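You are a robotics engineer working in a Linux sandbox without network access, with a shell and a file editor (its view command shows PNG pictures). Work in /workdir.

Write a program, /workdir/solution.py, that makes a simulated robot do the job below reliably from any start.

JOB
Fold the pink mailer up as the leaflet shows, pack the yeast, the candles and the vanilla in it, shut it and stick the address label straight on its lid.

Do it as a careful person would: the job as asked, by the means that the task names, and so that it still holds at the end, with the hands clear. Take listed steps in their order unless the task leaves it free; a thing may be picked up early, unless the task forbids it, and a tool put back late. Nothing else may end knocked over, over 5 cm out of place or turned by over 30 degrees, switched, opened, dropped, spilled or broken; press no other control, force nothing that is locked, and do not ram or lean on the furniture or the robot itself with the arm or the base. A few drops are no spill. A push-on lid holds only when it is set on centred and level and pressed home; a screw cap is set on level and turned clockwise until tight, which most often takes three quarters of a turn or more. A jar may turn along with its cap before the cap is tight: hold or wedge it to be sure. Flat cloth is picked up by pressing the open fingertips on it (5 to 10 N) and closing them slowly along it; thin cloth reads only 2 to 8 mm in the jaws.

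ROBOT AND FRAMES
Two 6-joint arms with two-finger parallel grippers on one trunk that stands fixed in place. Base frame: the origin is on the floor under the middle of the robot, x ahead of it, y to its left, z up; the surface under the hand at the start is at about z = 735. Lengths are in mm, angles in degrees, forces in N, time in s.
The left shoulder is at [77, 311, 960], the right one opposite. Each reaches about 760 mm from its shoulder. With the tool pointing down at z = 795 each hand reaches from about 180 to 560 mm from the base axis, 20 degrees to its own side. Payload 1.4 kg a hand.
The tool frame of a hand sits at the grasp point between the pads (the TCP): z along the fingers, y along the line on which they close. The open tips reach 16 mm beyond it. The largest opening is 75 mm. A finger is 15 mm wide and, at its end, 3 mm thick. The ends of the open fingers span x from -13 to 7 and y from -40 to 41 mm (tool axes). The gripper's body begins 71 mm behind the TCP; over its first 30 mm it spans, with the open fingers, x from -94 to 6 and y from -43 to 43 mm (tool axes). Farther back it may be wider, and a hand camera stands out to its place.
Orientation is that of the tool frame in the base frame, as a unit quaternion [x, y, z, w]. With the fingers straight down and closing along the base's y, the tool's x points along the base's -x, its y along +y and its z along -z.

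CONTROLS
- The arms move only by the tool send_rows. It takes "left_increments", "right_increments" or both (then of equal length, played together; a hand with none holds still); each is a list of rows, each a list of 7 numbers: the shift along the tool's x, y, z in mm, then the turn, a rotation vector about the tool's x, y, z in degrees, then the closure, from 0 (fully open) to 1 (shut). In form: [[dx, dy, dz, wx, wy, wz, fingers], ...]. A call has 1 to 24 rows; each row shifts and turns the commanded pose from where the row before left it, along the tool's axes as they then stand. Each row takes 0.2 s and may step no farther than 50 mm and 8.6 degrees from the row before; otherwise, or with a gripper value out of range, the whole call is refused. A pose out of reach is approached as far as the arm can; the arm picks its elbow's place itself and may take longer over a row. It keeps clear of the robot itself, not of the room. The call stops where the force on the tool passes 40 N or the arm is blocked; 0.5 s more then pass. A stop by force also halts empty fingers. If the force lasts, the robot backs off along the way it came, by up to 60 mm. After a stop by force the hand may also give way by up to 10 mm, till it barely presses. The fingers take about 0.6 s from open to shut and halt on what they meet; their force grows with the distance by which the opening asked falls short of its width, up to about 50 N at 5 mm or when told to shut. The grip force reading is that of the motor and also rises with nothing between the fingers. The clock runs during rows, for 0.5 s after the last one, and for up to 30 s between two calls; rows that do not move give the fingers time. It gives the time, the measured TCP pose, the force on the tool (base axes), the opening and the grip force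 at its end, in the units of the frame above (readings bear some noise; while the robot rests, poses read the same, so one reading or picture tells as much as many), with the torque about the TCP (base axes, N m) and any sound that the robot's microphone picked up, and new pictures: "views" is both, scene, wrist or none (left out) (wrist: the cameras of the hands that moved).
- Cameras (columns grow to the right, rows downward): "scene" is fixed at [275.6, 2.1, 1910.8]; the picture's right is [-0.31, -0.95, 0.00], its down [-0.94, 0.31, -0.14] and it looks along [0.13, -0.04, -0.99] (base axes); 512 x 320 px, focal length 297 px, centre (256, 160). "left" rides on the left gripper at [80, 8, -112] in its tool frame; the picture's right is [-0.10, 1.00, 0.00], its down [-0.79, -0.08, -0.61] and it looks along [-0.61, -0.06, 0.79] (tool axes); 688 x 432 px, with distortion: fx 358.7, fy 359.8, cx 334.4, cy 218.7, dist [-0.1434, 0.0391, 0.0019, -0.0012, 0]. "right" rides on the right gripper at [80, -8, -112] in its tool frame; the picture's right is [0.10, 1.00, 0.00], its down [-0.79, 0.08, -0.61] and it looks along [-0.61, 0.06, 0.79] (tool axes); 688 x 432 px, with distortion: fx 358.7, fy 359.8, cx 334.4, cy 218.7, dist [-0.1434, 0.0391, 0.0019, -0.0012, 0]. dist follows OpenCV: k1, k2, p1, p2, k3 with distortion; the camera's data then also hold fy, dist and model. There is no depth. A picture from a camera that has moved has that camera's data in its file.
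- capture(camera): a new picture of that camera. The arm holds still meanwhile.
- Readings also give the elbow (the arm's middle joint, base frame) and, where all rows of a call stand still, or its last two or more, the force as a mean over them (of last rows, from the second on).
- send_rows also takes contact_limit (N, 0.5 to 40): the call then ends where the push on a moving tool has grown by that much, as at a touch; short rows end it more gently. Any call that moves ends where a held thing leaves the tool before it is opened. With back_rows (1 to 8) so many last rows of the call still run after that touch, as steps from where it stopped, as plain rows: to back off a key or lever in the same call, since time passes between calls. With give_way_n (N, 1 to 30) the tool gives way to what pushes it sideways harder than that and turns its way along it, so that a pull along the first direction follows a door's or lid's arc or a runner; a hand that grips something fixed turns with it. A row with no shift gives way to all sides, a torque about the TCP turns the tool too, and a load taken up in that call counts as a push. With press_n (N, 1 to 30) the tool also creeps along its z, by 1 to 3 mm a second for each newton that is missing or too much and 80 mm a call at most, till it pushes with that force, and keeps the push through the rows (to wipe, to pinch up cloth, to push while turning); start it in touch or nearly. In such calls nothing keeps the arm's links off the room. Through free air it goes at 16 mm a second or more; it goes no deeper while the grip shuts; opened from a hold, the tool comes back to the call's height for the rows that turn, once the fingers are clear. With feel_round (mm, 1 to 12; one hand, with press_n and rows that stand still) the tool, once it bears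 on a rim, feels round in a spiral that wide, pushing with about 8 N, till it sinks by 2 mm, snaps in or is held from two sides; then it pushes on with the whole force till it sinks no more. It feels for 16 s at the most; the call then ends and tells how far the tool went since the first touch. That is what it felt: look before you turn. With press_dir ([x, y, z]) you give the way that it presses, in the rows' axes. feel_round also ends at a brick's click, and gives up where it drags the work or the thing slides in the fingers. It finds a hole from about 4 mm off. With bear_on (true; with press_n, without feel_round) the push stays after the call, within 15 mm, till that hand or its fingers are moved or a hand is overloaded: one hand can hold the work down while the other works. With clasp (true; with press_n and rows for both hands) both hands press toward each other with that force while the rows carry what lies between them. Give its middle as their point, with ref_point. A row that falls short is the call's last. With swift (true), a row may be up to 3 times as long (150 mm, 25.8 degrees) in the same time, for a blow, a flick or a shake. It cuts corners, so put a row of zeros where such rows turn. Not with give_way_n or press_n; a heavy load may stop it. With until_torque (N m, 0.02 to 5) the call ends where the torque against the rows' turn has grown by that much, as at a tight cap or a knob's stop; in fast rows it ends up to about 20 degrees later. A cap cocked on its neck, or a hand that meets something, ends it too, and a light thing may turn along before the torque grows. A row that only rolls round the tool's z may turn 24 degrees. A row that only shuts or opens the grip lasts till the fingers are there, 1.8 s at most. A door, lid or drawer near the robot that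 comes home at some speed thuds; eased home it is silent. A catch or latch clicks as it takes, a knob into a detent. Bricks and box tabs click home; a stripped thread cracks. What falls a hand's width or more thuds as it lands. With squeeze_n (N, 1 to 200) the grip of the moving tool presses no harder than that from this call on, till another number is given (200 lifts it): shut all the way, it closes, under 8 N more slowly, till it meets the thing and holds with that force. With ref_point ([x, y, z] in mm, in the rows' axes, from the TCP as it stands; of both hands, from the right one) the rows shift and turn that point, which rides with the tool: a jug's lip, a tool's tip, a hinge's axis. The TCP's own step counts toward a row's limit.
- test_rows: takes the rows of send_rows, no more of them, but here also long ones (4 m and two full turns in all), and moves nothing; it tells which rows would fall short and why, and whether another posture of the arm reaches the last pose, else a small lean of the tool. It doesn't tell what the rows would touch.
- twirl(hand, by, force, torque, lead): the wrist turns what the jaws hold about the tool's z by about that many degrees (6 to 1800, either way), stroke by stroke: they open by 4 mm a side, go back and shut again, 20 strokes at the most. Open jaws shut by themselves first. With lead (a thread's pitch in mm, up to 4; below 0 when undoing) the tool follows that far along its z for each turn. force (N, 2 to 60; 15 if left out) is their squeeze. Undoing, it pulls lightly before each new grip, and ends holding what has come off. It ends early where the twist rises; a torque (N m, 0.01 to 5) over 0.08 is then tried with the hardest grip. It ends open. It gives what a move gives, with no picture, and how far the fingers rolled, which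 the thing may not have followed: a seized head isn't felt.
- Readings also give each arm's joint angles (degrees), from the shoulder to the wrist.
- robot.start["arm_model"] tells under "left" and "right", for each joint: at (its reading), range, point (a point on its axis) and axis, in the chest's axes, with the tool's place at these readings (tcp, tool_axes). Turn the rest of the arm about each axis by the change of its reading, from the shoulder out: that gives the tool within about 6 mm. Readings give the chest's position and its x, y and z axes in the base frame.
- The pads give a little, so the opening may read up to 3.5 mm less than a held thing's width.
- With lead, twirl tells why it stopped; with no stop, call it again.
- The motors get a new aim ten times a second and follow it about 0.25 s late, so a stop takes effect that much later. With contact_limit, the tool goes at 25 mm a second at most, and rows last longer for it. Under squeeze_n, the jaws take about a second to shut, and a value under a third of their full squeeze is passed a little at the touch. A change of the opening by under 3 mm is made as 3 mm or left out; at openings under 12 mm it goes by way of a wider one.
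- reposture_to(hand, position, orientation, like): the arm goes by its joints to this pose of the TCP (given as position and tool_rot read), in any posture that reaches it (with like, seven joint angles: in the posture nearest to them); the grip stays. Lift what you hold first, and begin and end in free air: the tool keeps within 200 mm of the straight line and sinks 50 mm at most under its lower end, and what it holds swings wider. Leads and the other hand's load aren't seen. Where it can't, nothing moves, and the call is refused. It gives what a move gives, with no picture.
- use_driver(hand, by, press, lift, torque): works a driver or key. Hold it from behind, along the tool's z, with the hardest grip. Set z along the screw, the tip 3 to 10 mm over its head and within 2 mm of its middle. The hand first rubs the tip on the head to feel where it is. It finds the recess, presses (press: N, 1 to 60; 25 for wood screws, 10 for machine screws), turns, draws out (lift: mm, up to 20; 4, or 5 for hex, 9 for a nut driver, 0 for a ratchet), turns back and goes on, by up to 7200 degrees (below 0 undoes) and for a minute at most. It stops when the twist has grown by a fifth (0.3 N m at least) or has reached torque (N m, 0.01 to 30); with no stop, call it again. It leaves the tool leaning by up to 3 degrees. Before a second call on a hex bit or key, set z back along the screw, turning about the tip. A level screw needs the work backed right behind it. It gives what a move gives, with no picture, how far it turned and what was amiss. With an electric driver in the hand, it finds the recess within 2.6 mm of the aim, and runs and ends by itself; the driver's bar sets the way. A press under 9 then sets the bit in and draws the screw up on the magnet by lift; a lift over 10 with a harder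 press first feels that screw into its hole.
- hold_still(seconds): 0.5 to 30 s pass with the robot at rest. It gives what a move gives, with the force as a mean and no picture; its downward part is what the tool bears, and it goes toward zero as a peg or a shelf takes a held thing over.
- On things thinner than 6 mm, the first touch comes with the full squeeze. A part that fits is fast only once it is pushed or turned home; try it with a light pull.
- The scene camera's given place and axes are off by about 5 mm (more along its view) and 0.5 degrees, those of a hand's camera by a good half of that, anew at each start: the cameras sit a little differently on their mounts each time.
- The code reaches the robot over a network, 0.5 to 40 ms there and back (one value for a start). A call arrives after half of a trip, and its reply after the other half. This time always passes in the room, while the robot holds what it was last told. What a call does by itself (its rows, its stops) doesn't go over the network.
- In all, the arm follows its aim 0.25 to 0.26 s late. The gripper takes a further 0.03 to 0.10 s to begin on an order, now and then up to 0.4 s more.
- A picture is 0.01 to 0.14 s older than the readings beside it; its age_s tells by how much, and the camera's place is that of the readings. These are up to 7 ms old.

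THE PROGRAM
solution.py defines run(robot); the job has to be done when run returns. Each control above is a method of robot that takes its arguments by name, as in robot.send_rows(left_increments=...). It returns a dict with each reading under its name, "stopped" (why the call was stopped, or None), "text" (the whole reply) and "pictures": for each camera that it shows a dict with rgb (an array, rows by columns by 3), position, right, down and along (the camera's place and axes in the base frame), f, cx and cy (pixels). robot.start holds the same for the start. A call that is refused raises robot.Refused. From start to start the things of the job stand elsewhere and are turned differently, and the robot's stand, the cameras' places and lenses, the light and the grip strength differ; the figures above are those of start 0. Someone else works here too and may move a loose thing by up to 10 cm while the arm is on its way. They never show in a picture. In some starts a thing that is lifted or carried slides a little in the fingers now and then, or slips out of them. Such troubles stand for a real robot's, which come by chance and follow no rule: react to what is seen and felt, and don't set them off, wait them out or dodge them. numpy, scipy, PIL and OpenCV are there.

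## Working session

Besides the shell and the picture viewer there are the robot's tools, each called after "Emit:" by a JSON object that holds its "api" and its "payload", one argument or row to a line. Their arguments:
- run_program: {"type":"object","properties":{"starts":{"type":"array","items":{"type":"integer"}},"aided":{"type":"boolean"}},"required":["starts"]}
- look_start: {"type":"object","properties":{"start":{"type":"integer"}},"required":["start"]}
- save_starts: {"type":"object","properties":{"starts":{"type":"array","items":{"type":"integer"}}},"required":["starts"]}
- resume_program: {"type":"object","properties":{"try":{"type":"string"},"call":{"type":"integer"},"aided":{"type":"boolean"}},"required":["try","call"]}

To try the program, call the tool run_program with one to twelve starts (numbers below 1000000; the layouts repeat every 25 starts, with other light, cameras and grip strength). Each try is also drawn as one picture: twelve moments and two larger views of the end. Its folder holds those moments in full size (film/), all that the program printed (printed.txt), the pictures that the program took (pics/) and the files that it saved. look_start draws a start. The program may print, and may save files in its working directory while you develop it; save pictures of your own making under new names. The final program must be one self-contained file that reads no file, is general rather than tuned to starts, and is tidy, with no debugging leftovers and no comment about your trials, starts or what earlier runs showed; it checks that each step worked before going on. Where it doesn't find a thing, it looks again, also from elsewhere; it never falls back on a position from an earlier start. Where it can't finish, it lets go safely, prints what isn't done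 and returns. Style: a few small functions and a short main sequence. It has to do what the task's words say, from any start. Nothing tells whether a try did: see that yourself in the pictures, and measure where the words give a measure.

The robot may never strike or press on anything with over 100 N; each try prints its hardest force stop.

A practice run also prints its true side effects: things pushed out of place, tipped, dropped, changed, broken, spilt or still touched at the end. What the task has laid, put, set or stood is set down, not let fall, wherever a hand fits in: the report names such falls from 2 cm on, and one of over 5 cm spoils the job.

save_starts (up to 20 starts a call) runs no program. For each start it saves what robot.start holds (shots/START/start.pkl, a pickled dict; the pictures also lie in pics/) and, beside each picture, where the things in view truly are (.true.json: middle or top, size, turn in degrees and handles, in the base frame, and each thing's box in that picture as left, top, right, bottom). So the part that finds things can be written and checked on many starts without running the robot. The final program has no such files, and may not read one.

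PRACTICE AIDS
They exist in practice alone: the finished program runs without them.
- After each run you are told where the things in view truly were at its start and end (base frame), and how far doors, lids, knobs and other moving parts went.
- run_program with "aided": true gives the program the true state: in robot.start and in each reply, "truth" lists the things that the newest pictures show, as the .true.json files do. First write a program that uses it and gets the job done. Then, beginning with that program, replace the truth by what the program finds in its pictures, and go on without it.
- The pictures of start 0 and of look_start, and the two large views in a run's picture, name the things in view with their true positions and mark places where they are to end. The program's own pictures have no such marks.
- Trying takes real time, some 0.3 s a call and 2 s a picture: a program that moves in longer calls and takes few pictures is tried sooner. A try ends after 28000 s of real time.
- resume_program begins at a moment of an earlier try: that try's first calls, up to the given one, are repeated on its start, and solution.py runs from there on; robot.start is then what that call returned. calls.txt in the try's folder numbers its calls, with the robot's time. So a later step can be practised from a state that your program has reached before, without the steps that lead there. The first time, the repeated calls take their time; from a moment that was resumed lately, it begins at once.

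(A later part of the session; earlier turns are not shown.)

Emit:
{"api": "run_program", "payload": {
  "starts": [0,1,2,3,4,7,10,12,13,14,20,24],
  "aided": true
}}

```text
start 0: the program ran to its end; ended at 1503 s after 936 calls; force stops 3, the hardest at 41 N; side effects: none; picture: runs/086_start0/film.png
truly, at the start (base frame, mm): pink mailer middle [450.0, -136.0, 736.0], turned -52.0 degrees; yeast middle [465.0, 204.0, 745.0], turned 171.0 degrees; pink mailer inside top [454.0, -133.0, 738.0], turned -52.0 degrees; candles middle [534.0, 195.0, 744.0], turned -178.0 degrees; vanilla middle [336.0, 235.0, 744.0], turned 178.0 degrees; address label middle [385.0, -446.0, 810.0], turned -125.0 degrees; pink mailer left front ear middle [300.0, -97.0, 736.0], turned to -0.0 degrees (shut 90.0, open 0.0); pink mailer front wall middle [375.0, -195.0, 736.0], turned to 0.0 degrees (shut 90.0, open 0.0); pink mailer left outer wall middle [369.0, -31.0, 736.0], turned to 0.0 degrees (shut 90.0, open 0.0); pink mailer left wall top middle [345.0, -1.0, 736.0], turned to 0.0 degrees (shut 90.0, open 0.0); pink mailer right front ear middle [451.0, -291.0, 736.0], turned to -0.0 degrees (shut 90.0, open 0.0); pink mailer left inner wall middle [322.0, 28.0, 736.0], turned to 0.0 degrees (shut 90.0, open 0.0); pink mailer right outer wall middle [532.0, -241.0, 736.0], turned to 0.0 degrees (shut 90.0, open 0.0); pink mailer left back ear middle [450.0, 19.0, 736.0], turned to 0.0 degrees (shut 90.0, open 0.0); pink mailer back wall middle [526.0, -77.0, 736.0], turned to -0.0 degrees (shut 90.0, open 0.0); pink mailer right wall top middle [555.0, -270.0, 736.0], turned to 0.0 degrees (shut 90.0, open 0.0)
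truly, at the end (base frame, mm): pink mailer middle [433.0, -54.0, 736.0], turned -87.0 degrees; yeast middle [529.0, 311.0, 745.0], turned -89.0 degrees; pink mailer inside top [437.0, -53.0, 738.0], turned -87.0 degrees; candles middle [634.0, 287.0, 744.0], turned -88.0 degrees; vanilla middle [428.0, 312.0, 744.0], turned -89.0 degrees; address label middle [385.0, -446.0, 810.0], turned -125.0 degrees; pink mailer right inner wall middle [439.0, -208.0, 781.0], turned to 77.2 degrees (shut 90.0, open 0.0); pink mailer right wall top middle [440.0, -222.0, 750.0], turned to 34.3 degrees (shut 90.0, open 0.0); pink mailer right lid wing middle [504.0, -163.0, 866.0], turned to -1.0 degrees (shut 90.0, open 0.0); pink mailer left lid wing middle [494.0, 62.0, 866.0], turned to -0.0 degrees (shut 90.0, open 0.0); pink mailer right front ear middle [400.0, -162.0, 770.0], turned to 65.2 degrees (shut 90.0, open 0.0); pink mailer left wall top middle [428.0, 42.0, 806.0], turned to 85.2 degrees (shut 90.0, open 0.0); label feeder middle [418.0, -470.0, 772.0], turned -125.0 degrees; pink mailer right outer wall middle [439.0, -186.0, 742.0], turned to 8.9 degrees (shut 90.0, open 0.0); pink mailer left outer wall middle [428.0, 45.0, 771.0], turned to 89.6 degrees (shut 90.0, open 0.0); pink mailer left inner wall middle [429.0, 38.0, 772.0], turned to 94.1 degrees (shut 90.0, open 0.0)
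truly, parts that move: pink mailer left front ear turns from 90 (shut) to 0 (open) degrees: -0 at the start, -27.9 to 154.8 on the way, 89.5 at the end; pink mailer front wall turns from 90 (shut) to 0 (open) degrees: 0 at the start, 0 to 147 on the way, 88.6 at the end; pink mailer left outer wall turns from 90 (shut) to 0 (open) degrees: 0 at the start, 0 to 90.5 on the way, 89.6 at the end; pink mailer left wall top turns from 90 (shut) to 0 (open) degrees: 0 at the start, -0.5 to 91.5 on the way, 85.2 at the end; pink mailer right front ear turns from 90 (shut) to 0 (open) degrees: -0 at the start, -27.9 to 154.8 on the way, 65.2 at the end; pink mailer left inner wall turns from 90 (shut) to 0 (open) degrees: 0 at the start, 0 to 138.2 on the way, 94.1 at the end; pink mailer right outer wall turns from 90 (shut) to 0 (open) degrees: 0 at the start, -2.4 to 90.5 on the way, 8.9 at the end; pink mailer left back ear turns from 90 (shut) to 0 (open) degrees: 0 at the start, -1.6 to 154.5 on the way, 89.5 at the end
FAILED lock the right wall the fold stays at 8 degrees

start 1: the program ran to its end; ended at 422 s after 290 calls; force stops 0; side effects: none; picture: runs/086_start1/film.png
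truly, at the start (base frame, mm): pink mailer middle [391.0, -69.0, 736.0], turned -83.0 degrees; yeast middle [578.0, 170.0, 745.0], turned 99.0 degrees; pink mailer inside top [395.0, -68.0, 738.0], turned -83.0 degrees; candles middle [449.0, 262.0, 744.0], turned 11.0 degrees; vanilla middle [396.0, 413.0, 744.0], turned -90.0 degrees; address label middle [490.0, -453.0, 810.0], turned -80.0 degrees; pink mailer left inner wall middle [367.0, 138.0, 736.0], turned to 0.0 degrees (shut 90.0, open 0.0); pink mailer left wall top middle [372.0, 101.0, 736.0], turned to 0.0 degrees (shut 90.0, open 0.0); pink mailer left front ear middle [283.0, 42.0, 736.0], turned to -0.0 degrees (shut 90.0, open 0.0); pink mailer left outer wall middle [376.0, 63.0, 736.0], turned to 0.0 degrees (shut 90.0, open 0.0); pink mailer left back ear middle [471.0, 64.0, 736.0], turned to 0.0 degrees (shut 90.0, open 0.0); pink mailer right inner wall middle [415.0, -276.0, 736.0], turned to 0.0 degrees (shut 90.0, open 0.0); label feeder middle [530.0, -446.0, 772.0], turned -80.0 degrees; pink mailer front wall middle [296.0, -80.0, 736.0], turned to 0.0 degrees (shut 90.0, open 0.0); pink mailer right front ear middle [311.0, -202.0, 736.0], turned to -0.0 degrees (shut 90.0, open 0.0); pink mailer right wall top middle [411.0, -239.0, 736.0], turned to 0.0 degrees (shut 90.0, open 0.0)
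truly, at the end (base frame, mm): pink mailer middle [384.0, -24.0, 737.0], turned -88.0 degrees; yeast middle [530.0, 299.0, 745.0], turned 90.0 degrees; pink mailer inside top [388.0, -24.0, 738.0], turned -88.0 degrees; candles middle [415.0, 299.0, 744.0], turned 90.0 degrees; vanilla middle [396.0, 413.0, 744.0], turned -90.0 degrees; address label middle [490.0, -453.0, 810.0], turned -80.0 degrees; pink mailer right inner wall middle [390.0, -232.0, 737.0], turned to -0.0 degrees (shut 90.0, open 0.0); pink mailer left inner wall middle [377.0, 184.0, 737.0], turned to 0.4 degrees (shut 90.0, open 0.0); pink mailer right wall top middle [389.0, -195.0, 737.0], turned to 0.1 degrees (shut 90.0, open 0.0); pink mailer left wall top middle [379.0, 147.0, 737.0], turned to -0.3 degrees (shut 90.0, open 0.0); pink mailer right front ear middle [292.0, -149.0, 737.0], turned to 0.0 degrees (shut 90.0, open 0.0); pink mailer left front ear middle [285.0, 96.0, 737.0], turned to 0.0 degrees (shut 90.0, open 0.0); pink mailer right outer wall middle [387.0, -157.0, 737.0], turned to -0.0 degrees (shut 90.0, open 0.0); pink mailer left outer wall middle [380.0, 109.0, 737.0], turned to 0.0 degrees (shut 90.0, open 0.0); pink mailer right back ear middle [482.0, -144.0, 737.0], turned to 0.0 degrees (shut 90.0, open 0.0); pink mailer left back ear middle [475.0, 101.0, 737.0], turned to 0.0 degrees (shut 90.0, open 0.0)
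truly, parts that move: pink mailer left inner wall turns from 90 (shut) to 0 (open) degrees: 0 at the start, 0 to 0.7 on the way, 0.4 at the end; pink mailer left wall top turns from 90 (shut) to 0 (open) degrees: 0 at the start, -0.3 to 0.3 on the way, -0.3 at the end; pink mailer left front ear turns from 90 (shut) to 0 (open) degrees: -0 at the start, -0 to -0 on the way, 0 at the end; pink mailer left outer wall turns from 90 (shut) to 0 (open) degrees: 0 at the start, 0 to 0 on the way, 0 at the end; pink mailer left back ear turns from 90 (shut) to 0 (open) degrees: 0 at the start, 0 to 0 on the way, 0 at the end; pink mailer right inner wall turns from 90 (shut) to 0 (open) degrees: 0 at the start, 0 to 0 on the way, -0 at the end; pink mailer front wall turns from 90 (shut) to 0 (open) degrees: 0 at the start, 0 to 0 on the way, 0 at the end; pink mailer right front ear turns from 90 (shut) to 0 (open) degrees: -0 at the start, -0 to -0 on the way, 0 at the end
FAILED crease the left wall the fold stays at -0 degrees

start 2: the program ran to its end; ended at 1600 s after 1020 calls; force stops 0; side effects: none; picture: runs/086_start2/film.png
truly, at the start (base frame, mm): pink mailer middle [309.0, -169.0, 736.0], turned -77.0 degrees; yeast middle [358.0, 117.0, 745.0], turned 114.0 degrees; pink mailer inside top [313.0, -168.0, 738.0], turned -77.0 degrees; candles middle [503.0, 75.0, 744.0], turned 116.0 degrees; vanilla middle [468.0, 225.0, 744.0], turned -129.0 degrees; address label middle [524.0, -518.0, 810.0], turned -114.0 degrees; pink mailer right outer wall middle [339.0, -298.0, 736.0], turned to 0.0 degrees (shut 90.0, open 0.0); pink mailer back wall middle [403.0, -147.0, 736.0], turned to -0.0 degrees (shut 90.0, open 0.0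); pink mailer right back ear middle [429.0, -267.0, 736.0], turned to 0.0 degrees (shut 90.0, open 0.0); pink mailer front wall middle [216.0, -190.0, 736.0], turned to 0.0 degrees (shut 90.0, open 0.0); pink mailer right wall top middle [348.0, -335.0, 736.0], turned to 0.0 degrees (shut 90.0, open 0.0); pink mailer right front ear middle [245.0, -310.0, 736.0], turned to -0.0 degrees (shut 90.0, open 0.0); pink mailer right inner wall middle [356.0, -372.0, 736.0], turned to 0.0 degrees (shut 90.0, open 0.0); pink mailer left outer wall middle [279.0, -39.0, 736.0], turned to 0.0 degrees (shut 90.0, open 0.0); pink mailer lid middle [495.0, -126.0, 736.0], turned to -0.0 degrees (shut 90.0, open 0.0); pink mailer right lid wing middle [521.0, -236.0, 736.0], turned to 0.0 degrees (shut 90.0, open 0.0)
truly, at the end (base frame, mm): pink mailer middle [465.0, -29.0, 736.0], turned -66.0 degrees; address label middle [478.0, -44.0, 805.0], turned -67.0 degrees; pink mailer left wall top middle [426.0, 58.0, 806.0], turned to 89.9 degrees (shut 90.0, open 0.0); pink mailer left outer wall middle [425.0, 61.0, 771.0], turned to 89.6 degrees (shut 90.0, open 0.0); pink mailer left inner wall middle [428.0, 54.0, 772.0], turned to 89.5 degrees (shut 90.0, open 0.0); pink mailer left lid wing middle [431.0, 49.0, 777.0], turned to 92.5 degrees (shut 90.0, open 0.0); pink mailer lid middle [465.0, -29.0, 803.0], turned to 91.1 degrees (shut 90.0, open 0.0); pink mailer front wall middle [409.0, -55.0, 771.0], turned to 89.2 degrees (shut 90.0, open 0.0); pink mailer tuck flap middle [412.0, -53.0, 770.0], turned to 88.5 degrees (shut 90.0, open 0.0); pink mailer back wall middle [521.0, -4.0, 771.0], turned to 91.1 degrees (shut 90.0, open 0.0); pink mailer right wall top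 middle [504.0, -116.0, 805.0], turned to 91.2 degrees (shut 90.0, open 0.0); pink mailer right lid wing middle [502.0, -108.0, 777.0], turned to 89.2 degrees (shut 90.0, open 0.0); pink mailer right front ear middle [473.0, -130.0, 770.0], turned to 89.5 degrees (shut 90.0, open 0.0); pink mailer right inner wall middle [503.0, -112.0, 771.0], turned to 88.2 degrees (shut 90.0, open 0.0); pink mailer right outer wall middle [506.0, -119.0, 771.0], turned to 89.6 degrees (shut 90.0, open 0.0); label feeder middle [561.0, -535.0, 772.0], turned -114.0 degrees
truly, parts that move: pink mailer right outer wall turns from 90 (shut) to 0 (open) degrees: 0 at the start, -2.2 to 90.5 on the way, 89.6 at the end; pink mailer back wall turns from 90 (shut) to 0 (open) degrees: -0 at the start, -0 to 93 on the way, 91.1 at the end; pink mailer right back ear turns from 90 (shut) to 0 (open) degrees: 0 at the start, -1.4 to 156.1 on the way, 89.6 at the end; pink mailer front wall turns from 90 (shut) to 0 (open) degrees: 0 at the start, 0 to 143.9 on the way, 89.2 at the end; pink mailer right wall top turns from 90 (shut) to 0 (open) degrees: 0 at the start, -0.1 to 92.5 on the way, 91.2 at the end; pink mailer right front ear turns from 90 (shut) to 0 (open) degrees: -0 at the start, -20.7 to 154.9 on the way, 89.5 at the end; pink mailer right inner wall turns from 90 (shut) to 0 (open) degrees: 0 at the start, 0 to 136.7 on the way, 88.2 at the end; pink mailer left outer wall turns from 90 (shut) to 0 (open) degrees: 0 at the start, -0.1 to 90.5 on the way, 89.6 at the end

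start 3: the program ran to its end; ended at 1754 s after 1116 calls; force stops 0; side effects: none; picture: runs/086_start3/film.png
truly, at the start (base frame, mm): pink mailer middle [382.0, 5.0, 736.0], turned -113.0 degrees; yeast middle [298.0, 354.0, 745.0], turned 163.0 degrees; pink mailer inside top [386.0, 4.0, 738.0], turned -113.0 degrees; candles middle [481.0, 305.0, 744.0], turned -7.0 degrees; vanilla middle [388.0, 366.0, 744.0], turned 167.0 degrees; address label middle [472.0, -430.0, 810.0], turned -69.0 degrees; label feeder middle [509.0, -416.0, 772.0], turned -69.0 degrees; pink mailer left front ear middle [344.0, 155.0, 736.0], turned to -0.0 degrees (shut 90.0, open 0.0); pink mailer left inner wall middle [465.0, 196.0, 736.0], turned to 0.0 degrees (shut 90.0, open 0.0); pink mailer left wall top middle [450.0, 162.0, 736.0], turned to 0.0 degrees (shut 90.0, open 0.0); pink mailer left outer wall middle [435.0, 127.0, 736.0], turned to 0.0 degrees (shut 90.0, open 0.0); pink mailer front wall middle [294.0, 43.0, 736.0], turned to 0.0 degrees (shut 90.0, open 0.0); pink mailer right inner wall middle [299.0, -186.0, 737.0], turned to 0.0 degrees (shut 90.0, open 0.0); pink mailer left back ear middle [518.0, 80.0, 736.0], turned to 0.0 degrees (shut 90.0, open 0.0); pink mailer right wall top middle [314.0, -152.0, 737.0], turned to 0.0 degrees (shut 90.0, open 0.0); pink mailer right back ear middle [420.0, -145.0, 736.0], turned to 0.0 degrees (shut 90.0, open 0.0)
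truly, at the end (base frame, mm): address label middle [481.0, -1.0, 805.0], turned -72.0 degrees; pink mailer left wall top middle [438.0, 112.0, 806.0], turned to 89.8 degrees (shut 90.0, open 0.0); pink mailer left outer wall middle [437.0, 115.0, 771.0], turned to 89.6 degrees (shut 90.0, open 0.0); pink mailer left inner wall middle [439.0, 108.0, 772.0], turned to 89.6 degrees (shut 90.0, open 0.0); pink mailer left lid wing middle [442.0, 102.0, 777.0], turned to 94.3 degrees (shut 90.0, open 0.0); pink mailer lid middle [469.0, 22.0, 803.0], turned to 91.2 degrees (shut 90.0, open 0.0); pink mailer front wall middle [411.0, 1.0, 771.0], turned to 89.3 degrees (shut 90.0, open 0.0); pink mailer tuck flap middle [414.0, 2.0, 770.0], turned to 88.5 degrees (shut 90.0, open 0.0); pink mailer back wall middle [527.0, 42.0, 771.0], turned to 91.1 degrees (shut 90.0, open 0.0); label feeder middle [509.0, -416.0, 772.0], turned -69.0 degrees; pink mailer right wall top middle [501.0, -68.0, 805.0], turned to 90.8 degrees (shut 90.0, open 0.0); pink mailer right lid wing middle [498.0, -58.0, 777.0], turned to 94.4 degrees (shut 90.0, open 0.0); pink mailer right front ear middle [468.0, -79.0, 770.0], turned to 89.5 degrees (shut 90.0, open 0.0); pink mailer right inner wall middle [500.0, -64.0, 771.0], turned to 88.6 degrees (shut 90.0, open 0.0); pink mailer right outer wall middle [502.0, -71.0, 771.0], turned to 89.6 degrees (shut 90.0, open 0.0)
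truly, parts that move: pink mailer left front ear turns from 90 (shut) to 0 (open) degrees: -0 at the start, -22.8 to 155.2 on the way, 89.5 at the end; pink mailer left inner wall turns from 90 (shut) to 0 (open) degrees: 0 at the start, -0.2 to 138.3 on the way, 89.6 at the end; pink mailer left wall top turns from 90 (shut) to 0 (open) degrees: 0 at the start, -0.4 to 92.6 on the way, 89.8 at the end; pink mailer left outer wall turns from 90 (shut) to 0 (open) degrees: 0 at the start, -2.1 to 90.5 on the way, 89.6 at the end; pink mailer front wall turns from 90 (shut) to 0 (open) degrees: 0 at the start, 0 to 144.7 on the way, 89.3 at the end; pink mailer right inner wall turns from 90 (shut) to 0 (open) degrees: 0 at the start, 0 to 136.7 on the way, 88.6 at the end; pink mailer left back ear turns from 90 (shut) to 0 (open) degrees: 0 at the start, -1.4 to 154.1 on the way, 89.6 at the end; pink mailer right wall top turns from 90 (shut) to 0 (open) degrees: 0 at the start, -1.5 to 92 on the way, 90.8 at the end

start 4: the program ran to its end; ended at 508 s after 344 calls; force stops 0; side effects: none; picture: runs/086_start4/film.png
truly, at the start (base frame, mm): pink mailer middle [399.0, -134.0, 736.0], turned -99.0 degrees; yeast middle [363.0, 223.0, 745.0], turned 1.0 degrees; pink mailer inside top [403.0, -135.0, 738.0], turned -99.0 degrees; candles middle [603.0, 79.0, 744.0], turned 158.0 degrees; vanilla middle [546.0, 172.0, 744.0], turned -99.0 degrees; address label middle [614.0, -447.0, 810.0], turned -73.0 degrees; pink mailer front wall middle [305.0, -119.0, 736.0], turned to 0.0 degrees (shut 90.0, open 0.0); pink mailer right outer wall middle [378.0, -266.0, 736.0], turned to 0.0 degrees (shut 90.0, open 0.0); pink mailer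 right front ear middle [286.0, -240.0, 736.0], turned to 0.0 degrees (shut 90.0, open 0.0); pink mailer left front ear middle [325.0, 2.0, 736.0], turned to 0.0 degrees (shut 90.0, open 0.0); pink mailer left inner wall middle [432.0, 71.0, 736.0], turned to 0.0 degrees (shut 90.0, open 0.0); pink mailer back wall middle [494.0, -150.0, 736.0], turned to -0.0 degrees (shut 90.0, open 0.0); pink mailer left wall top middle [426.0, 34.0, 736.0], turned to 0.0 degrees (shut 90.0, open 0.0); pink mailer right wall top middle [372.0, -303.0, 736.0], turned to 0.0 degrees (shut 90.0, open 0.0); pink mailer right back ear middle [473.0, -270.0, 736.0], turned to 0.0 degrees (shut 90.0, open 0.0); pink mailer left outer wall middle [420.0, -3.0, 736.0], turned to 0.0 degrees (shut 90.0, open 0.0)
truly, at the end (base frame, mm): pink mailer middle [371.0, -7.0, 737.0], turned -90.0 degrees; yeast middle [403.0, 312.0, 745.0], turned 92.0 degrees; pink mailer inside top [375.0, -7.0, 738.0], turned -90.0 degrees; candles middle [597.0, 311.0, 744.0], turned 90.0 degrees; vanilla middle [502.0, 310.0, 744.0], turned -89.0 degrees; address label middle [614.0, -447.0, 810.0], turned -73.0 degrees; pink mailer left inner wall middle [371.0, 201.0, 737.0], turned to 0.3 degrees (shut 90.0, open 0.0); pink mailer right inner wall middle [371.0, -215.0, 737.0], turned to 0.0 degrees (shut 90.0, open 0.0); pink mailer left wall top middle [371.0, 164.0, 737.0], turned to -0.3 degrees (shut 90.0, open 0.0); pink mailer right wall top middle [371.0, -178.0, 737.0], turned to 0.1 degrees (shut 90.0, open 0.0); pink mailer left front ear middle [276.0, 115.0, 737.0], turned to 0.0 degrees (shut 90.0, open 0.0); pink mailer left outer wall middle [371.0, 126.0, 737.0], turned to 0.0 degrees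 (shut 90.0, open 0.0); pink mailer right front ear middle [276.0, -130.0, 737.0], turned to 0.0 degrees (shut 90.0, open 0.0); pink mailer right outer wall middle [371.0, -140.0, 737.0], turned to -0.0 degrees (shut 90.0, open 0.0); pink mailer left back ear middle [465.0, 115.0, 737.0], turned to 0.0 degrees (shut 90.0, open 0.0); pink mailer right back ear middle [466.0, -130.0, 737.0], turned to 0.1 degrees (shut 90.0, open 0.0)
truly, parts that move: pink mailer front wall turns from 90 (shut) to 0 (open) degrees: 0 at the start, 0 to 0 on the way, 0 at the end; pink mailer right outer wall turns from 90 (shut) to 0 (open) degrees: 0 at the start, 0 to 0 on the way, -0 at the end; pink mailer right front ear turns from 90 (shut) to 0 (open) degrees: 0 at the start, 0 to 0 on the way, 0 at the end; pink mailer left front ear turns from 90 (shut) to 0 (open) degrees: 0 at the start, 0 to 0 on the way, 0 at the end; pink mailer left inner wall turns from 90 (shut) to 0 (open) degrees: 0 at the start, -0.1 to 2.8 on the way, 0.3 at the end; pink mailer back wall turns from 90 (shut) to 0 (open) degrees: -0 at the start, -0 to -0 on the way, -0 at the end; pink mailer left wall top turns from 90 (shut) to 0 (open) degrees: 0 at the start, -0.3 to 1.4 on the way, -0.3 at the end; pink mailer right wall top turns from 90 (shut) to 0 (open) degrees: 0 at the start, 0 to 0.1 on the way, 0.1 at the end
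FAILED crease the left wall the fold stays at -2 degrees

start 7: the program ran to its end; ended at 529 s after 343 calls; force stops 0; side effects: none; picture: runs/086_start7/film.png
truly, at the start (base frame, mm): pink mailer middle [452.0, -126.0, 736.0], turned -113.0 degrees; yeast middle [469.0, 168.0, 745.0], turned -178.0 degrees; pink mailer inside top [456.0, -127.0, 738.0], turned -113.0 degrees; candles middle [558.0, 294.0, 744.0], turned 99.0 degrees; vanilla middle [409.0, 275.0, 744.0], turned -66.0 degrees; address label middle [447.0, -478.0, 810.0], turned -94.0 degrees; label feeder middle [488.0, -480.0, 772.0], turned -94.0 degrees; pink mailer right inner wall middle [372.0, -318.0, 736.0], turned to 0.0 degrees (shut 90.0, open 0.0); pink mailer right wall top middle [386.0, -283.0, 736.0], turned to 0.0 degrees (shut 90.0, open 0.0); pink mailer right outer wall middle [401.0, -248.0, 736.0], turned to 0.0 degrees (shut 90.0, open 0.0); pink mailer right back ear middle [492.0, -275.0, 736.0], turned to 0.0 degrees (shut 90.0, open 0.0); pink mailer right front ear middle [318.0, -202.0, 736.0], turned to -0.0 degrees (shut 90.0, open 0.0); pink mailer right lid wing middle [585.0, -304.0, 736.0], turned to 0.0 degrees (shut 90.0, open 0.0)
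truly, at the end (base frame, mm): pink mailer middle [378.0, -54.0, 737.0], turned -92.0 degrees; yeast middle [421.0, 354.0, 745.0], turned -89.0 degrees; pink mailer inside top [382.0, -54.0, 738.0], turned -92.0 degrees; candles middle [558.0, 294.0, 744.0], turned 99.0 degrees; vanilla middle [414.0, 280.0, 744.0], turned -89.0 degrees; address label middle [447.0, -478.0, 810.0], turned -94.0 degrees; pink mailer left inner wall middle [384.0, 150.0, 753.0], turned to 28.7 degrees (shut 90.0, open 0.0); pink mailer right inner wall middle [372.0, -262.0, 737.0], turned to 0.4 degrees (shut 90.0, open 0.0); pink mailer right wall top middle [373.0, -225.0, 737.0], turned to 0.0 degrees (shut 90.0, open 0.0); pink mailer left wall top middle [383.0, 117.0, 737.0], turned to -0.0 degrees (shut 90.0, open 0.0); pink mailer right front ear middle [280.0, -174.0, 737.0], turned to 0.0 degrees (shut 90.0, open 0.0); pink mailer left front ear middle [287.0, 71.0, 737.0], turned to 0.0 degrees (shut 90.0, open 0.0); pink mailer right outer wall middle [374.0, -187.0, 737.0], turned to -0.0 degrees (shut 90.0, open 0.0); pink mailer left outer wall middle [382.0, 79.0, 737.0], turned to 0.0 degrees (shut 90.0, open 0.0); pink mailer right back ear middle [469.0, -179.0, 737.0], turned to 0.0 degrees (shut 90.0, open 0.0); pink mailer left back ear middle [476.0, 66.0, 737.0], turned to 0.0 degrees (shut 90.0, open 0.0)
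truly, parts that move: pink mailer right inner wall turns from 90 (shut) to 0 (open) degrees: 0 at the start, -0.1 to 4.3 on the way, 0.4 at the end; pink mailer right wall top turns from 90 (shut) to 0 (open) degrees: 0 at the start, -0.3 to 0.3 on the way, 0 at the end; pink mailer right outer wall turns from 90 (shut) to 0 (open) degrees: 0 at the start, 0 to 0.1 on the way, -0 at the end; pink mailer right back ear turns from 90 (shut) to 0 (open) degrees: 0 at the start, 0 to 0 on the way, 0 at the end; pink mailer right front ear turns from 90 (shut) to 0 (open) degrees: -0 at the start, -0 to -0 on the way, 0 at the end; pink mailer right lid wing turns from 90 (shut) to 0 (open) degrees: 0 at the start, 0 to 0 on the way, 0 at the end; pink mailer front wall turns from 90 (shut) to 0 (open) degrees: 0 at the start, 0 to 0 on the way, 0 at the end; pink mailer left front ear turns from 90 (shut) to 0 (open) degrees: -0 at the start, -0 to -0 on the way, 0 at the end
FAILED crease the right wall the fold stays at -0 degrees

start 10: the program ran to its end; ended at 1687 s after 1048 calls; force stops 0; side effects: none; picture: runs/086_start10/film.png
truly, at the start (base frame, mm): pink mailer middle [457.0, -227.0, 736.0], turned 28.0 degrees; yeast middle [320.0, 173.0, 745.0], turned -141.0 degrees; pink mailer inside top [455.0, -223.0, 738.0], turned 28.0 degrees; candles middle [419.0, 194.0, 744.0], turned 1.0 degrees; vanilla middle [576.0, 197.0, 744.0], turned 154.0 degrees; address label middle [385.0, -492.0, 810.0], turned -118.0 degrees; pink mailer left back ear middle [305.0, -201.0, 736.0], turned to 0.0 degrees (shut 90.0, open 0.0); pink mailer left outer wall middle [340.0, -290.0, 736.0], turned to 0.0 degrees (shut 90.0, open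 0.0); pink mailer left wall top middle [307.0, -308.0, 736.0], turned to 0.0 degrees (shut 90.0, open 0.0); pink mailer left inner wall middle [274.0, -325.0, 736.0], turned to 0.0 degrees (shut 90.0, open 0.0); pink mailer back wall middle [412.0, -142.0, 736.0], turned to -0.0 degrees (shut 90.0, open 0.0); pink mailer left lid wing middle [268.0, -112.0, 736.0], turned to 0.0 degrees (shut 90.0, open 0.0); pink mailer left front ear middle [394.0, -368.0, 736.0], turned to -0.0 degrees (shut 90.0, open 0.0); pink mailer lid middle [367.0, -59.0, 736.0], turned to -0.0 degrees (shut 90.0, open 0.0); pink mailer front wall middle [503.0, -311.0, 736.0], turned to 0.0 degrees (shut 90.0, open 0.0); pink mailer right back ear middle [520.0, -85.0, 736.0], turned to 0.0 degrees (shut 90.0, open 0.0)
truly, at the end (base frame, mm): pink mailer middle [461.0, -40.0, 736.0], turned -68.0 degrees; address label middle [476.0, -56.0, 805.0], turned -64.0 degrees; pink mailer left wall top middle [426.0, 49.0, 806.0], turned to 90.3 degrees (shut 90.0, open 0.0); pink mailer left outer wall middle [425.0, 52.0, 771.0], turned to 89.6 degrees (shut 90.0, open 0.0); pink mailer left lid wing middle [430.0, 42.0, 777.0], turned to 89.2 degrees (shut 90.0, open 0.0); pink mailer left inner wall middle [427.0, 45.0, 771.0], turned to 89.1 degrees (shut 90.0, open 0.0); pink mailer lid middle [461.0, -40.0, 803.0], turned to 91.1 degrees (shut 90.0, open 0.0); pink mailer front wall middle [404.0, -63.0, 771.0], turned to 89.3 degrees (shut 90.0, open 0.0); pink mailer tuck flap middle [406.0, -61.0, 770.0], turned to 88.5 degrees (shut 90.0, open 0.0); label feeder middle [421.0, -511.0, 772.0], turned -118.0 degrees; pink mailer back wall middle [518.0, -17.0, 771.0], turned to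 91.1 degrees (shut 90.0, open 0.0); pink mailer right wall top middle [496.0, -128.0, 805.0], turned to 91.9 degrees (shut 90.0, open 0.0); pink mailer right front ear middle [464.0, -141.0, 770.0], turned to 89.5 degrees (shut 90.0, open 0.0); pink mailer right inner wall middle [495.0, -125.0, 771.0], turned to 87.5 degrees (shut 90.0, open 0.0); pink mailer right outer wall middle [497.0, -131.0, 771.0], turned to 89.6 degrees (shut 90.0, open 0.0)
truly, parts that move: pink mailer left back ear turns from 90 (shut) to 0 (open) degrees: 0 at the start, -1.7 to 157.1 on the way, 89.6 at the end; pink mailer left outer wall turns from 90 (shut) to 0 (open) degrees: 0 at the start, -0.1 to 90.5 on the way, 89.6 at the end; pink mailer left wall top turns from 90 (shut) to 0 (open) degrees: 0 at the start, -0.1 to 92.6 on the way, 90.3 at the end; pink mailer left inner wall turns from 90 (shut) to 0 (open) degrees: 0 at the start, -0.2 to 136.8 on the way, 89.1 at the end; pink mailer back wall turns from 90 (shut) to 0 (open) degrees: -0 at the start, -0 to 111.6 on the way, 91.1 at the end; pink mailer left lid wing turns from 90 (shut) to 0 (open) degrees: 0 at the start, 0 to 167.6 on the way, 89.2 at the end; pink mailer left front ear turns from 90 (shut) to 0 (open) degrees: -0 at the start, -27.8 to 155.1 on the way, 89.5 at the end; pink mailer lid turns from 90 (shut) to 0 (open) degrees: -0 at the start, -30.2 to 91.5 on the way, 91.1 at the end

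start 12: the program ran to its end; ended at 1641 s after 1040 calls; force stops 0; side effects: none; picture: runs/086_start12/film.png
truly, at the start (base frame, mm): pink mailer middle [447.0, -50.0, 736.0], turned 119.0 degrees; yeast middle [507.0, 299.0, 745.0], turned -166.0 degrees; pink mailer inside top [444.0, -52.0, 738.0], turned 119.0 degrees; candles middle [430.0, 240.0, 744.0], turned -8.0 degrees; vanilla middle [379.0, 360.0, 744.0], turned 115.0 degrees; address label middle [318.0, -480.0, 810.0], turned -104.0 degrees; label feeder middle [357.0, -490.0, 772.0], turned -104.0 degrees; pink mailer right inner wall middle [347.0, 132.0, 736.0], turned to 0.0 degrees (shut 90.0, open 0.0); pink mailer right wall top middle [365.0, 100.0, 736.0], turned to 0.0 degrees (shut 90.0, open 0.0); pink mailer right outer wall middle [383.0, 66.0, 736.0], turned to 0.0 degrees (shut 90.0, open 0.0); pink mailer right front ear middle [471.0, 103.0, 736.0], turned to -0.0 degrees (shut 90.0, open 0.0); pink mailer right back ear middle [305.0, 12.0, 736.0], turned to 0.0 degrees (shut 90.0, open 0.0); pink mailer left lid wing middle [334.0, -241.0, 736.0], turned to 0.0 degrees (shut 90.0, open 0.0); pink mailer left back ear middle [423.0, -203.0, 736.0], turned to 0.0 degrees (shut 90.0, open 0.0); pink mailer front wall middle [531.0, -4.0, 736.0], turned to 0.0 degrees (shut 90.0, open 0.0); pink mailer right lid wing middle [225.0, -43.0, 736.0], turned to 0.0 degrees (shut 90.0, open 0.0)
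truly, at the end (base frame, mm): pink mailer middle [460.0, -37.0, 736.0], turned -72.0 degrees; address label middle [471.0, -59.0, 805.0], turned -75.0 degrees; pink mailer left wall top middle [430.0, 54.0, 806.0], turned to 90.1 degrees (shut 90.0, open 0.0); pink mailer left outer wall middle [429.0, 57.0, 771.0], turned to 89.6 degrees (shut 90.0, open 0.0); pink mailer left lid wing middle [434.0, 47.0, 777.0], turned to 89.2 degrees (shut 90.0, open 0.0); pink mailer left inner wall middle [431.0, 50.0, 772.0], turned to 89.3 degrees (shut 90.0, open 0.0); label feeder middle [357.0, -490.0, 772.0], turned -104.0 degrees; pink mailer lid middle [461.0, -36.0, 803.0], turned to 91.2 degrees (shut 90.0, open 0.0); pink mailer front wall middle [402.0, -56.0, 771.0], turned to 89.4 degrees (shut 90.0, open 0.0); pink mailer tuck flap middle [405.0, -55.0, 770.0], turned to 88.4 degrees (shut 90.0, open 0.0); pink mailer back wall middle [518.0, -17.0, 771.0], turned to 91.0 degrees (shut 90.0, open 0.0); pink mailer right wall top middle [491.0, -127.0, 805.0], turned to 90.6 degrees (shut 90.0, open 0.0); pink mailer right lid wing middle [489.0, -119.0, 777.0], turned to 89.2 degrees (shut 90.0, open 0.0); pink mailer right front ear middle [458.0, -138.0, 770.0], turned to 89.5 degrees (shut 90.0, open 0.0); pink mailer right inner wall middle [489.0, -123.0, 771.0], turned to 88.8 degrees (shut 90.0, open 0.0); pink mailer right outer wall middle [492.0, -130.0, 771.0], turned to 89.6 degrees (shut 90.0, open 0.0)
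truly, parts that move: pink mailer right inner wall turns from 90 (shut) to 0 (open) degrees: 0 at the start, 0 to 136.6 on the way, 88.8 at the end; pink mailer right wall top turns from 90 (shut) to 0 (open) degrees: 0 at the start, 0 to 92 on the way, 90.6 at the end; pink mailer right outer wall turns from 90 (shut) to 0 (open) degrees: 0 at the start, -1.7 to 90.5 on the way, 89.6 at the end; pink mailer right front ear turns from 90 (shut) to 0 (open) degrees: -0 at the start, -13.6 to 155.1 on the way, 89.5 at the end; pink mailer right back ear turns from 90 (shut) to 0 (open) degrees: 0 at the start, -1.4 to 154.4 on the way, 89.6 at the end; pink mailer left lid wing turns from 90 (shut) to 0 (open) degrees: 0 at the start, 0 to 168.7 on the way, 89.2 at the end; pink mailer left back ear turns from 90 (shut) to 0 (open) degrees: 0 at the start, -1.6 to 158.8 on the way, 89.6 at the end; pink mailer front wall turns from 90 (shut) to 0 (open) degrees: 0 at the start, 0 to 141.5 on the way, 89.4 at the end

start 13: the program ran to its end; ended at 553 s after 357 calls; force stops 0; side effects: none; picture: runs/086_start13/film.png
truly, at the start (base frame, mm): pink mailer middle [372.0, -216.0, 736.0], turned -63.0 degrees; yeast middle [324.0, 123.0, 745.0], turned 178.0 degrees; pink mailer inside top [376.0, -214.0, 738.0], turned -63.0 degrees; candles middle [503.0, 85.0, 744.0], turned 140.0 degrees; vanilla middle [411.0, 217.0, 744.0], turned 141.0 degrees; address label middle [526.0, -568.0, 810.0], turned -94.0 degrees; pink mailer left inner wall middle [277.0, -30.0, 736.0], turned to 0.0 degrees (shut 90.0, open 0.0); pink mailer front wall middle [287.0, -259.0, 736.0], turned to 0.0 degrees (shut 90.0, open 0.0); pink mailer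 left wall top middle [294.0, -63.0, 736.0], turned to 0.0 degrees (shut 90.0, open 0.0); pink mailer left outer wall middle [312.0, -97.0, 736.0], turned to 0.0 degrees (shut 90.0, open 0.0); pink mailer left front ear middle [232.0, -150.0, 736.0], turned to -0.0 degrees (shut 90.0, open 0.0); pink mailer back wall middle [458.0, -172.0, 736.0], turned to -0.0 degrees (shut 90.0, open 0.0); pink mailer right front ear middle [344.0, -368.0, 736.0], turned to -0.0 degrees (shut 90.0, open 0.0); pink mailer left back ear middle [401.0, -63.0, 736.0], turned to 0.0 degrees (shut 90.0, open 0.0); pink mailer right outer wall middle [433.0, -334.0, 736.0], turned to 0.0 degrees (shut 90.0, open 0.0); pink mailer right wall top middle [450.0, -368.0, 736.0], turned to 0.0 degrees (shut 90.0, open 0.0)
truly, at the end (base frame, mm): pink mailer middle [347.0, -58.0, 737.0], turned -89.0 degrees; yeast middle [504.0, 284.0, 745.0], turned -91.0 degrees; pink mailer inside top [351.0, -58.0, 738.0], turned -89.0 degrees; candles middle [611.0, 282.0, 744.0], turned 90.0 degrees; vanilla middle [403.0, 284.0, 744.0], turned 90.0 degrees; address label middle [526.0, -568.0, 810.0], turned -94.0 degrees; pink mailer left inner wall middle [343.0, 148.0, 749.0], turned to 21.2 degrees (shut 90.0, open 0.0); pink mailer right inner wall middle [351.0, -266.0, 737.0], turned to 0.2 degrees (shut 90.0, open 0.0); pink mailer right wall top middle [350.0, -229.0, 737.0], turned to -0.2 degrees (shut 90.0, open 0.0); pink mailer left wall top middle [343.0, 113.0, 737.0], turned to -0.4 degrees (shut 90.0, open 0.0); pink mailer right front ear middle [255.0, -182.0, 737.0], turned to 0.0 degrees (shut 90.0, open 0.0); pink mailer left front ear middle [250.0, 63.0, 737.0], turned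 to 0.0 degrees (shut 90.0, open 0.0); pink mailer right outer wall middle [349.0, -191.0, 737.0], turned to 0.0 degrees (shut 90.0, open 0.0); pink mailer left outer wall middle [344.0, 75.0, 737.0], turned to 0.0 degrees (shut 90.0, open 0.0); pink mailer right back ear middle [444.0, -179.0, 737.0], turned to 0.0 degrees (shut 90.0, open 0.0); pink mailer left back ear middle [439.0, 66.0, 737.0], turned to 0.0 degrees (shut 90.0, open 0.0)
truly, parts that move: pink mailer left inner wall turns from 90 (shut) to 0 (open) degrees: 0 at the start, 0 to 44.7 on the way, 21.2 at the end; pink mailer front wall turns from 90 (shut) to 0 (open) degrees: 0 at the start, 0 to 0 on the way, 0 at the end; pink mailer left wall top turns from 90 (shut) to 0 (open) degrees: 0 at the start, -0.6 to 0.3 on the way, -0.4 at the end; pink mailer left outer wall turns from 90 (shut) to 0 (open) degrees: 0 at the start, 0 to 0 on the way, 0 at the end; pink mailer left front ear turns from 90 (shut) to 0 (open) degrees: -0 at the start, -0 to -0 on the way, 0 at the end; pink mailer back wall turns from 90 (shut) to 0 (open) degrees: -0 at the start, -0 to -0 on the way, -0 at the end; pink mailer right front ear turns from 90 (shut) to 0 (open) degrees: -0 at the start, -0 to -0 on the way, 0 at the end; pink mailer left back ear turns from 90 (shut) to 0 (open) degrees: 0 at the start, 0 to 0 on the way, 0 at the end
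FAILED crease the right wall the fold stays at -0 degrees

start 14: the program ran to its end; ended at 1585 s after 1012 calls; force stops 0; side effects: none; picture: runs/086_start14/film.png
truly, at the start (base frame, mm): pink mailer middle [420.0, -182.0, 736.0], turned -102.0 degrees; yeast middle [336.0, 168.0, 745.0], turned -173.0 degrees; pink mailer inside top [424.0, -183.0, 738.0], turned -102.0 degrees; candles middle [621.0, 150.0, 744.0], turned -17.0 degrees; vanilla middle [368.0, 313.0, 744.0], turned -98.0 degrees; address label middle [408.0, -504.0, 810.0], turned -72.0 degrees; pink mailer left front ear middle [352.0, -43.0, 736.0], turned to -0.0 degrees (shut 90.0, open 0.0); pink mailer left inner wall middle [462.0, 21.0, 736.0], turned to 0.0 degrees (shut 90.0, open 0.0); pink mailer left wall top middle [454.0, -15.0, 736.0], turned to 0.0 degrees (shut 90.0, open 0.0); pink mailer left outer wall middle [447.0, -52.0, 736.0], turned to 0.0 degrees (shut 90.0, open 0.0); pink mailer front wall middle [326.0, -163.0, 736.0], turned to 0.0 degrees (shut 90.0, open 0.0); pink mailer right front ear middle [302.0, -283.0, 736.0], turned to -0.0 degrees (shut 90.0, open 0.0); pink mailer right outer wall middle [393.0, -313.0, 736.0], turned to 0.0 degrees (shut 90.0, open 0.0); pink mailer left back ear middle [537.0, -82.0, 736.0], turned to 0.0 degrees (shut 90.0, open 0.0); pink mailer right wall top middle [385.0, -350.0, 736.0], turned to 0.0 degrees (shut 90.0, open 0.0); pink mailer back wall middle [514.0, -202.0, 736.0], turned to -0.0 degrees (shut 90.0, open 0.0)
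truly, at the end (base frame, mm): pink mailer middle [474.0, -40.0, 736.0], turned -64.0 degrees; address label middle [483.0, -51.0, 805.0], turned -65.0 degrees; pink mailer left wall top middle [433.0, 46.0, 806.0], turned to 89.4 degrees (shut 90.0, open 0.0); pink mailer left outer wall middle [432.0, 49.0, 771.0], turned to 89.6 degrees (shut 90.0, open 0.0); pink mailer left inner wall middle [435.0, 42.0, 772.0], turned to 90.0 degrees (shut 90.0, open 0.0); pink mailer left lid wing middle [438.0, 38.0, 777.0], turned to 92.8 degrees (shut 90.0, open 0.0); pink mailer lid middle [474.0, -40.0, 803.0], turned to 91.2 degrees (shut 90.0, open 0.0); pink mailer front wall middle [418.0, -67.0, 771.0], turned to 89.3 degrees (shut 90.0, open 0.0); pink mailer tuck flap middle [421.0, -65.0, 770.0], turned to 88.5 degrees (shut 90.0, open 0.0); label feeder middle [446.0, -492.0, 772.0], turned -72.0 degrees; pink mailer back wall middle [529.0, -14.0, 771.0], turned to 91.0 degrees (shut 90.0, open 0.0); pink mailer right wall top middle [515.0, -126.0, 805.0], turned to 90.8 degrees (shut 90.0, open 0.0); pink mailer right lid wing middle [511.0, -116.0, 777.0], turned to 95.3 degrees (shut 90.0, open 0.0); pink mailer right front ear middle [484.0, -141.0, 770.0], turned to 89.5 degrees (shut 90.0, open 0.0); pink mailer right inner wall middle [513.0, -123.0, 771.0], turned to 88.6 degrees (shut 90.0, open 0.0); pink mailer right outer wall middle [516.0, -129.0, 771.0], turned to 89.6 degrees (shut 90.0, open 0.0)
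truly, parts that move: pink mailer left front ear turns from 90 (shut) to 0 (open) degrees: -0 at the start, -27.3 to 155.9 on the way, 89.5 at the end; pink mailer left inner wall turns from 90 (shut) to 0 (open) degrees: 0 at the start, 0 to 137.3 on the way, 90 at the end; pink mailer left wall top turns from 90 (shut) to 0 (open) degrees: 0 at the start, -0.3 to 92.1 on the way, 89.4 at the end; pink mailer left outer wall turns from 90 (shut) to 0 (open) degrees: 0 at the start, -0.1 to 90.5 on the way, 89.6 at the end; pink mailer front wall turns from 90 (shut) to 0 (open) degrees: 0 at the start, 0 to 146.4 on the way, 89.3 at the end; pink mailer right front ear turns from 90 (shut) to 0 (open) degrees: -0 at the start, -27.3 to 155.5 on the way, 89.5 at the end; pink mailer right outer wall turns from 90 (shut) to 0 (open) degrees: 0 at the start, -1.6 to 90.5 on the way, 89.6 at the end; pink mailer left back ear turns from 90 (shut) to 0 (open) degrees: 0 at the start, -1.5 to 154.4 on the way, 89.5 at the end

start 20: the program ran to its end; ended at 459 s after 315 calls; force stops 0; side effects: none; picture: runs/086_start20/film.png
truly, at the start (base frame, mm): pink mailer middle [342.0, -192.0, 736.0], turned -112.0 degrees; yeast middle [298.0, 50.0, 745.0], turned -136.0 degrees; pink mailer inside top [346.0, -194.0, 738.0], turned -112.0 degrees; candles middle [451.0, 266.0, 744.0], turned 44.0 degrees; vanilla middle [283.0, 217.0, 744.0], turned 24.0 degrees; address label middle [473.0, -581.0, 810.0], turned -92.0 degrees; pink mailer front wall middle [253.0, -157.0, 736.0], turned to 0.0 degrees (shut 90.0, open 0.0); pink mailer back wall middle [431.0, -228.0, 736.0], turned to -0.0 degrees (shut 90.0, open 0.0); pink mailer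 right outer wall middle [293.0, -316.0, 736.0], turned to 0.0 degrees (shut 90.0, open 0.0); pink mailer right front ear middle [209.0, -271.0, 736.0], turned to -0.0 degrees (shut 90.0, open 0.0); pink mailer right back ear middle [384.0, -341.0, 736.0], turned to 0.0 degrees (shut 90.0, open 0.0); pink mailer right wall top middle [279.0, -351.0, 736.0], turned to 0.0 degrees (shut 90.0, open 0.0); pink mailer left outer wall middle [392.0, -69.0, 736.0], turned to 0.0 degrees (shut 90.0, open 0.0); pink mailer left front ear middle [300.0, -43.0, 736.0], turned to -0.0 degrees (shut 90.0, open 0.0); pink mailer left back ear middle [476.0, -114.0, 736.0], turned to 0.0 degrees (shut 90.0, open 0.0); pink mailer right inner wall middle [265.0, -385.0, 736.0], turned to 0.0 degrees (shut 90.0, open 0.0)
truly, at the end (base frame, mm): pink mailer middle [356.0, -43.0, 737.0], turned -90.0 degrees; yeast middle [602.0, 276.0, 745.0], turned -90.0 degrees; pink mailer inside top [360.0, -43.0, 738.0], turned -90.0 degrees; candles middle [403.0, 280.0, 744.0], turned 90.0 degrees; vanilla middle [508.0, 279.0, 744.0], turned 90.0 degrees; address label middle [473.0, -581.0, 810.0], turned -92.0 degrees; pink mailer right inner wall middle [356.0, -251.0, 737.0], turned to 0.0 degrees (shut 90.0, open 0.0); pink mailer left inner wall middle [356.0, 165.0, 737.0], turned to 0.3 degrees (shut 90.0, open 0.0); pink mailer left wall top middle [356.0, 128.0, 737.0], turned to -0.3 degrees (shut 90.0, open 0.0); pink mailer right wall top middle [356.0, -214.0, 737.0], turned to 0.2 degrees (shut 90.0, open 0.0); pink mailer left front ear middle [261.0, 79.0, 737.0], turned to 0.0 degrees (shut 90.0, open 0.0); pink mailer right front ear middle [261.0, -166.0, 737.0],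 turned to 0.0 degrees (shut 90.0, open 0.0); pink mailer left outer wall middle [356.0, 90.0, 737.0], turned to 0.0 degrees (shut 90.0, open 0.0); pink mailer right outer wall middle [356.0, -176.0, 737.0], turned to 0.0 degrees (shut 90.0, open 0.0); pink mailer left back ear middle [450.0, 79.0, 737.0], turned to 0.0 degrees (shut 90.0, open 0.0); pink mailer right back ear middle [450.0, -166.0, 737.0], turned to 0.1 degrees (shut 90.0, open 0.0)
truly, parts that move: pink mailer front wall turns from 90 (shut) to 0 (open) degrees: 0 at the start, 0 to 0 on the way, 0 at the end; pink mailer back wall turns from 90 (shut) to 0 (open) degrees: -0 at the start, -0 to -0 on the way, -0 at the end; pink mailer right outer wall turns from 90 (shut) to 0 (open) degrees: 0 at the start, 0 to 0 on the way, 0 at the end; pink mailer right front ear turns from 90 (shut) to 0 (open) degrees: -0 at the start, -0 to -0 on the way, 0 at the end; pink mailer right back ear turns from 90 (shut) to 0 (open) degrees: 0 at the start, 0 to 0.1 on the way, 0.1 at the end; pink mailer right wall top turns from 90 (shut) to 0 (open) degrees: 0 at the start, 0 to 0.2 on the way, 0.2 at the end; pink mailer left outer wall turns from 90 (shut) to 0 (open) degrees: 0 at the start, -0.1 to 0 on the way, 0 at the end; pink mailer left front ear turns from 90 (shut) to 0 (open) degrees: -0 at the start, -0 to -0 on the way, 0 at the end
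FAILED crease the left wall the fold stays at -1 degrees

start 24: the program ran to its end; ended at 1490 s after 953 calls; force stops 0; side effects: none; picture: runs/086_start24/film.png
truly, at the start (base frame, mm): pink mailer middle [341.0, -194.0, 736.0], turned -97.0 degrees; yeast middle [484.0, 104.0, 745.0], turned -133.0 degrees; pink mailer inside top [345.0, -194.0, 738.0], turned -97.0 degrees; candles middle [503.0, 339.0, 744.0], turned 47.0 degrees; vanilla middle [477.0, 223.0, 744.0], turned -43.0 degrees; address label middle [464.0, -554.0, 810.0], turned -53.0 degrees; pink mailer back wall middle [436.0, -205.0, 736.0], turned to -0.0 degrees (shut 90.0, open 0.0); pink mailer front wall middle [246.0, -183.0, 736.0], turned to 0.0 degrees (shut 90.0, open 0.0); pink mailer left outer wall middle [357.0, -62.0, 736.0], turned to 0.0 degrees (shut 90.0, open 0.0); pink mailer left back ear middle [449.0, -83.0, 736.0], turned to 0.0 degrees (shut 90.0, open 0.0); pink mailer right outer wall middle [325.0, -326.0, 736.0], turned to 0.0 degrees (shut 90.0, open 0.0); pink mailer left front ear middle [261.0, -61.0, 736.0], turned to -0.0 degrees (shut 90.0, open 0.0); pink mailer left wall top middle [361.0, -24.0, 736.0], turned to 0.0 degrees (shut 90.0, open 0.0); pink mailer right back ear middle [420.0, -327.0, 736.0], turned to 0.0 degrees (shut 90.0, open 0.0); pink mailer right front ear middle [232.0, -304.0, 736.0], turned to -0.0 degrees (shut 90.0, open 0.0); pink mailer lid middle [530.0, -216.0, 736.0], turned to -0.0 degrees (shut 90.0, open 0.0)
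truly, at the end (base frame, mm): pink mailer middle [459.0, -37.0, 736.0], turned -70.0 degrees; address label middle [473.0, -55.0, 805.0], turned -71.0 degrees; pink mailer left wall top middle [426.0, 53.0, 806.0], turned to 89.3 degrees (shut 90.0, open 0.0); pink mailer left outer wall middle [425.0, 56.0, 771.0], turned to 89.6 degrees (shut 90.0, open 0.0); pink mailer left inner wall middle [427.0, 49.0, 772.0], turned to 90.1 degrees (shut 90.0, open 0.0); pink mailer left lid wing middle [430.0, 44.0, 777.0], turned to 93.4 degrees (shut 90.0, open 0.0); pink mailer lid middle [459.0, -37.0, 803.0], turned to 91.1 degrees (shut 90.0, open 0.0); pink mailer front wall middle [400.0, -58.0, 771.0], turned to 89.3 degrees (shut 90.0, open 0.0); pink mailer tuck flap middle [403.0, -57.0, 770.0], turned to 88.5 degrees (shut 90.0, open 0.0); pink mailer back wall middle [516.0, -16.0, 771.0], turned to 91.1 degrees (shut 90.0, open 0.0); pink mailer right wall top middle [491.0, -126.0, 805.0], turned to 91.7 degrees (shut 90.0, open 0.0); label feeder middle [496.0, -529.0, 772.0], turned -53.0 degrees; pink mailer right front ear middle [459.0, -138.0, 770.0], turned to 89.5 degrees (shut 90.0, open 0.0); pink mailer right inner wall middle [490.0, -123.0, 771.0], turned to 87.7 degrees (shut 90.0, open 0.0); pink mailer right outer wall middle [492.0, -129.0, 771.0], turned to 89.6 degrees (shut 90.0, open 0.0)
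truly, parts that move: pink mailer back wall turns from 90 (shut) to 0 (open) degrees: -0 at the start, -0 to 110.5 on the way, 91.1 at the end; pink mailer front wall turns from 90 (shut) to 0 (open) degrees: 0 at the start, 0 to 146.1 on the way, 89.3 at the end; pink mailer left outer wall turns from 90 (shut) to 0 (open) degrees: 0 at the start, -0.1 to 90.5 on the way, 89.6 at the end; pink mailer left back ear turns from 90 (shut) to 0 (open) degrees: 0 at the start, -1.9 to 153.8 on the way, 89.5 at the end; pink mailer right outer wall turns from 90 (shut) to 0 (open) degrees: 0 at the start, -0.1 to 90.5 on the way, 89.6 at the end; pink mailer left front ear turns from 90 (shut) to 0 (open) degrees: -0 at the start, -26.8 to 154.8 on the way, 89.5 at the end; pink mailer left wall top turns from 90 (shut) to 0 (open) degrees: 0 at the start, -1.4 to 92.2 on the way, 89.3 at the end; pink mailer right back ear turns from 90 (shut) to 0 (open) degrees: 0 at the start, -6 to 155.4 on the way, 89.5 at the end
```

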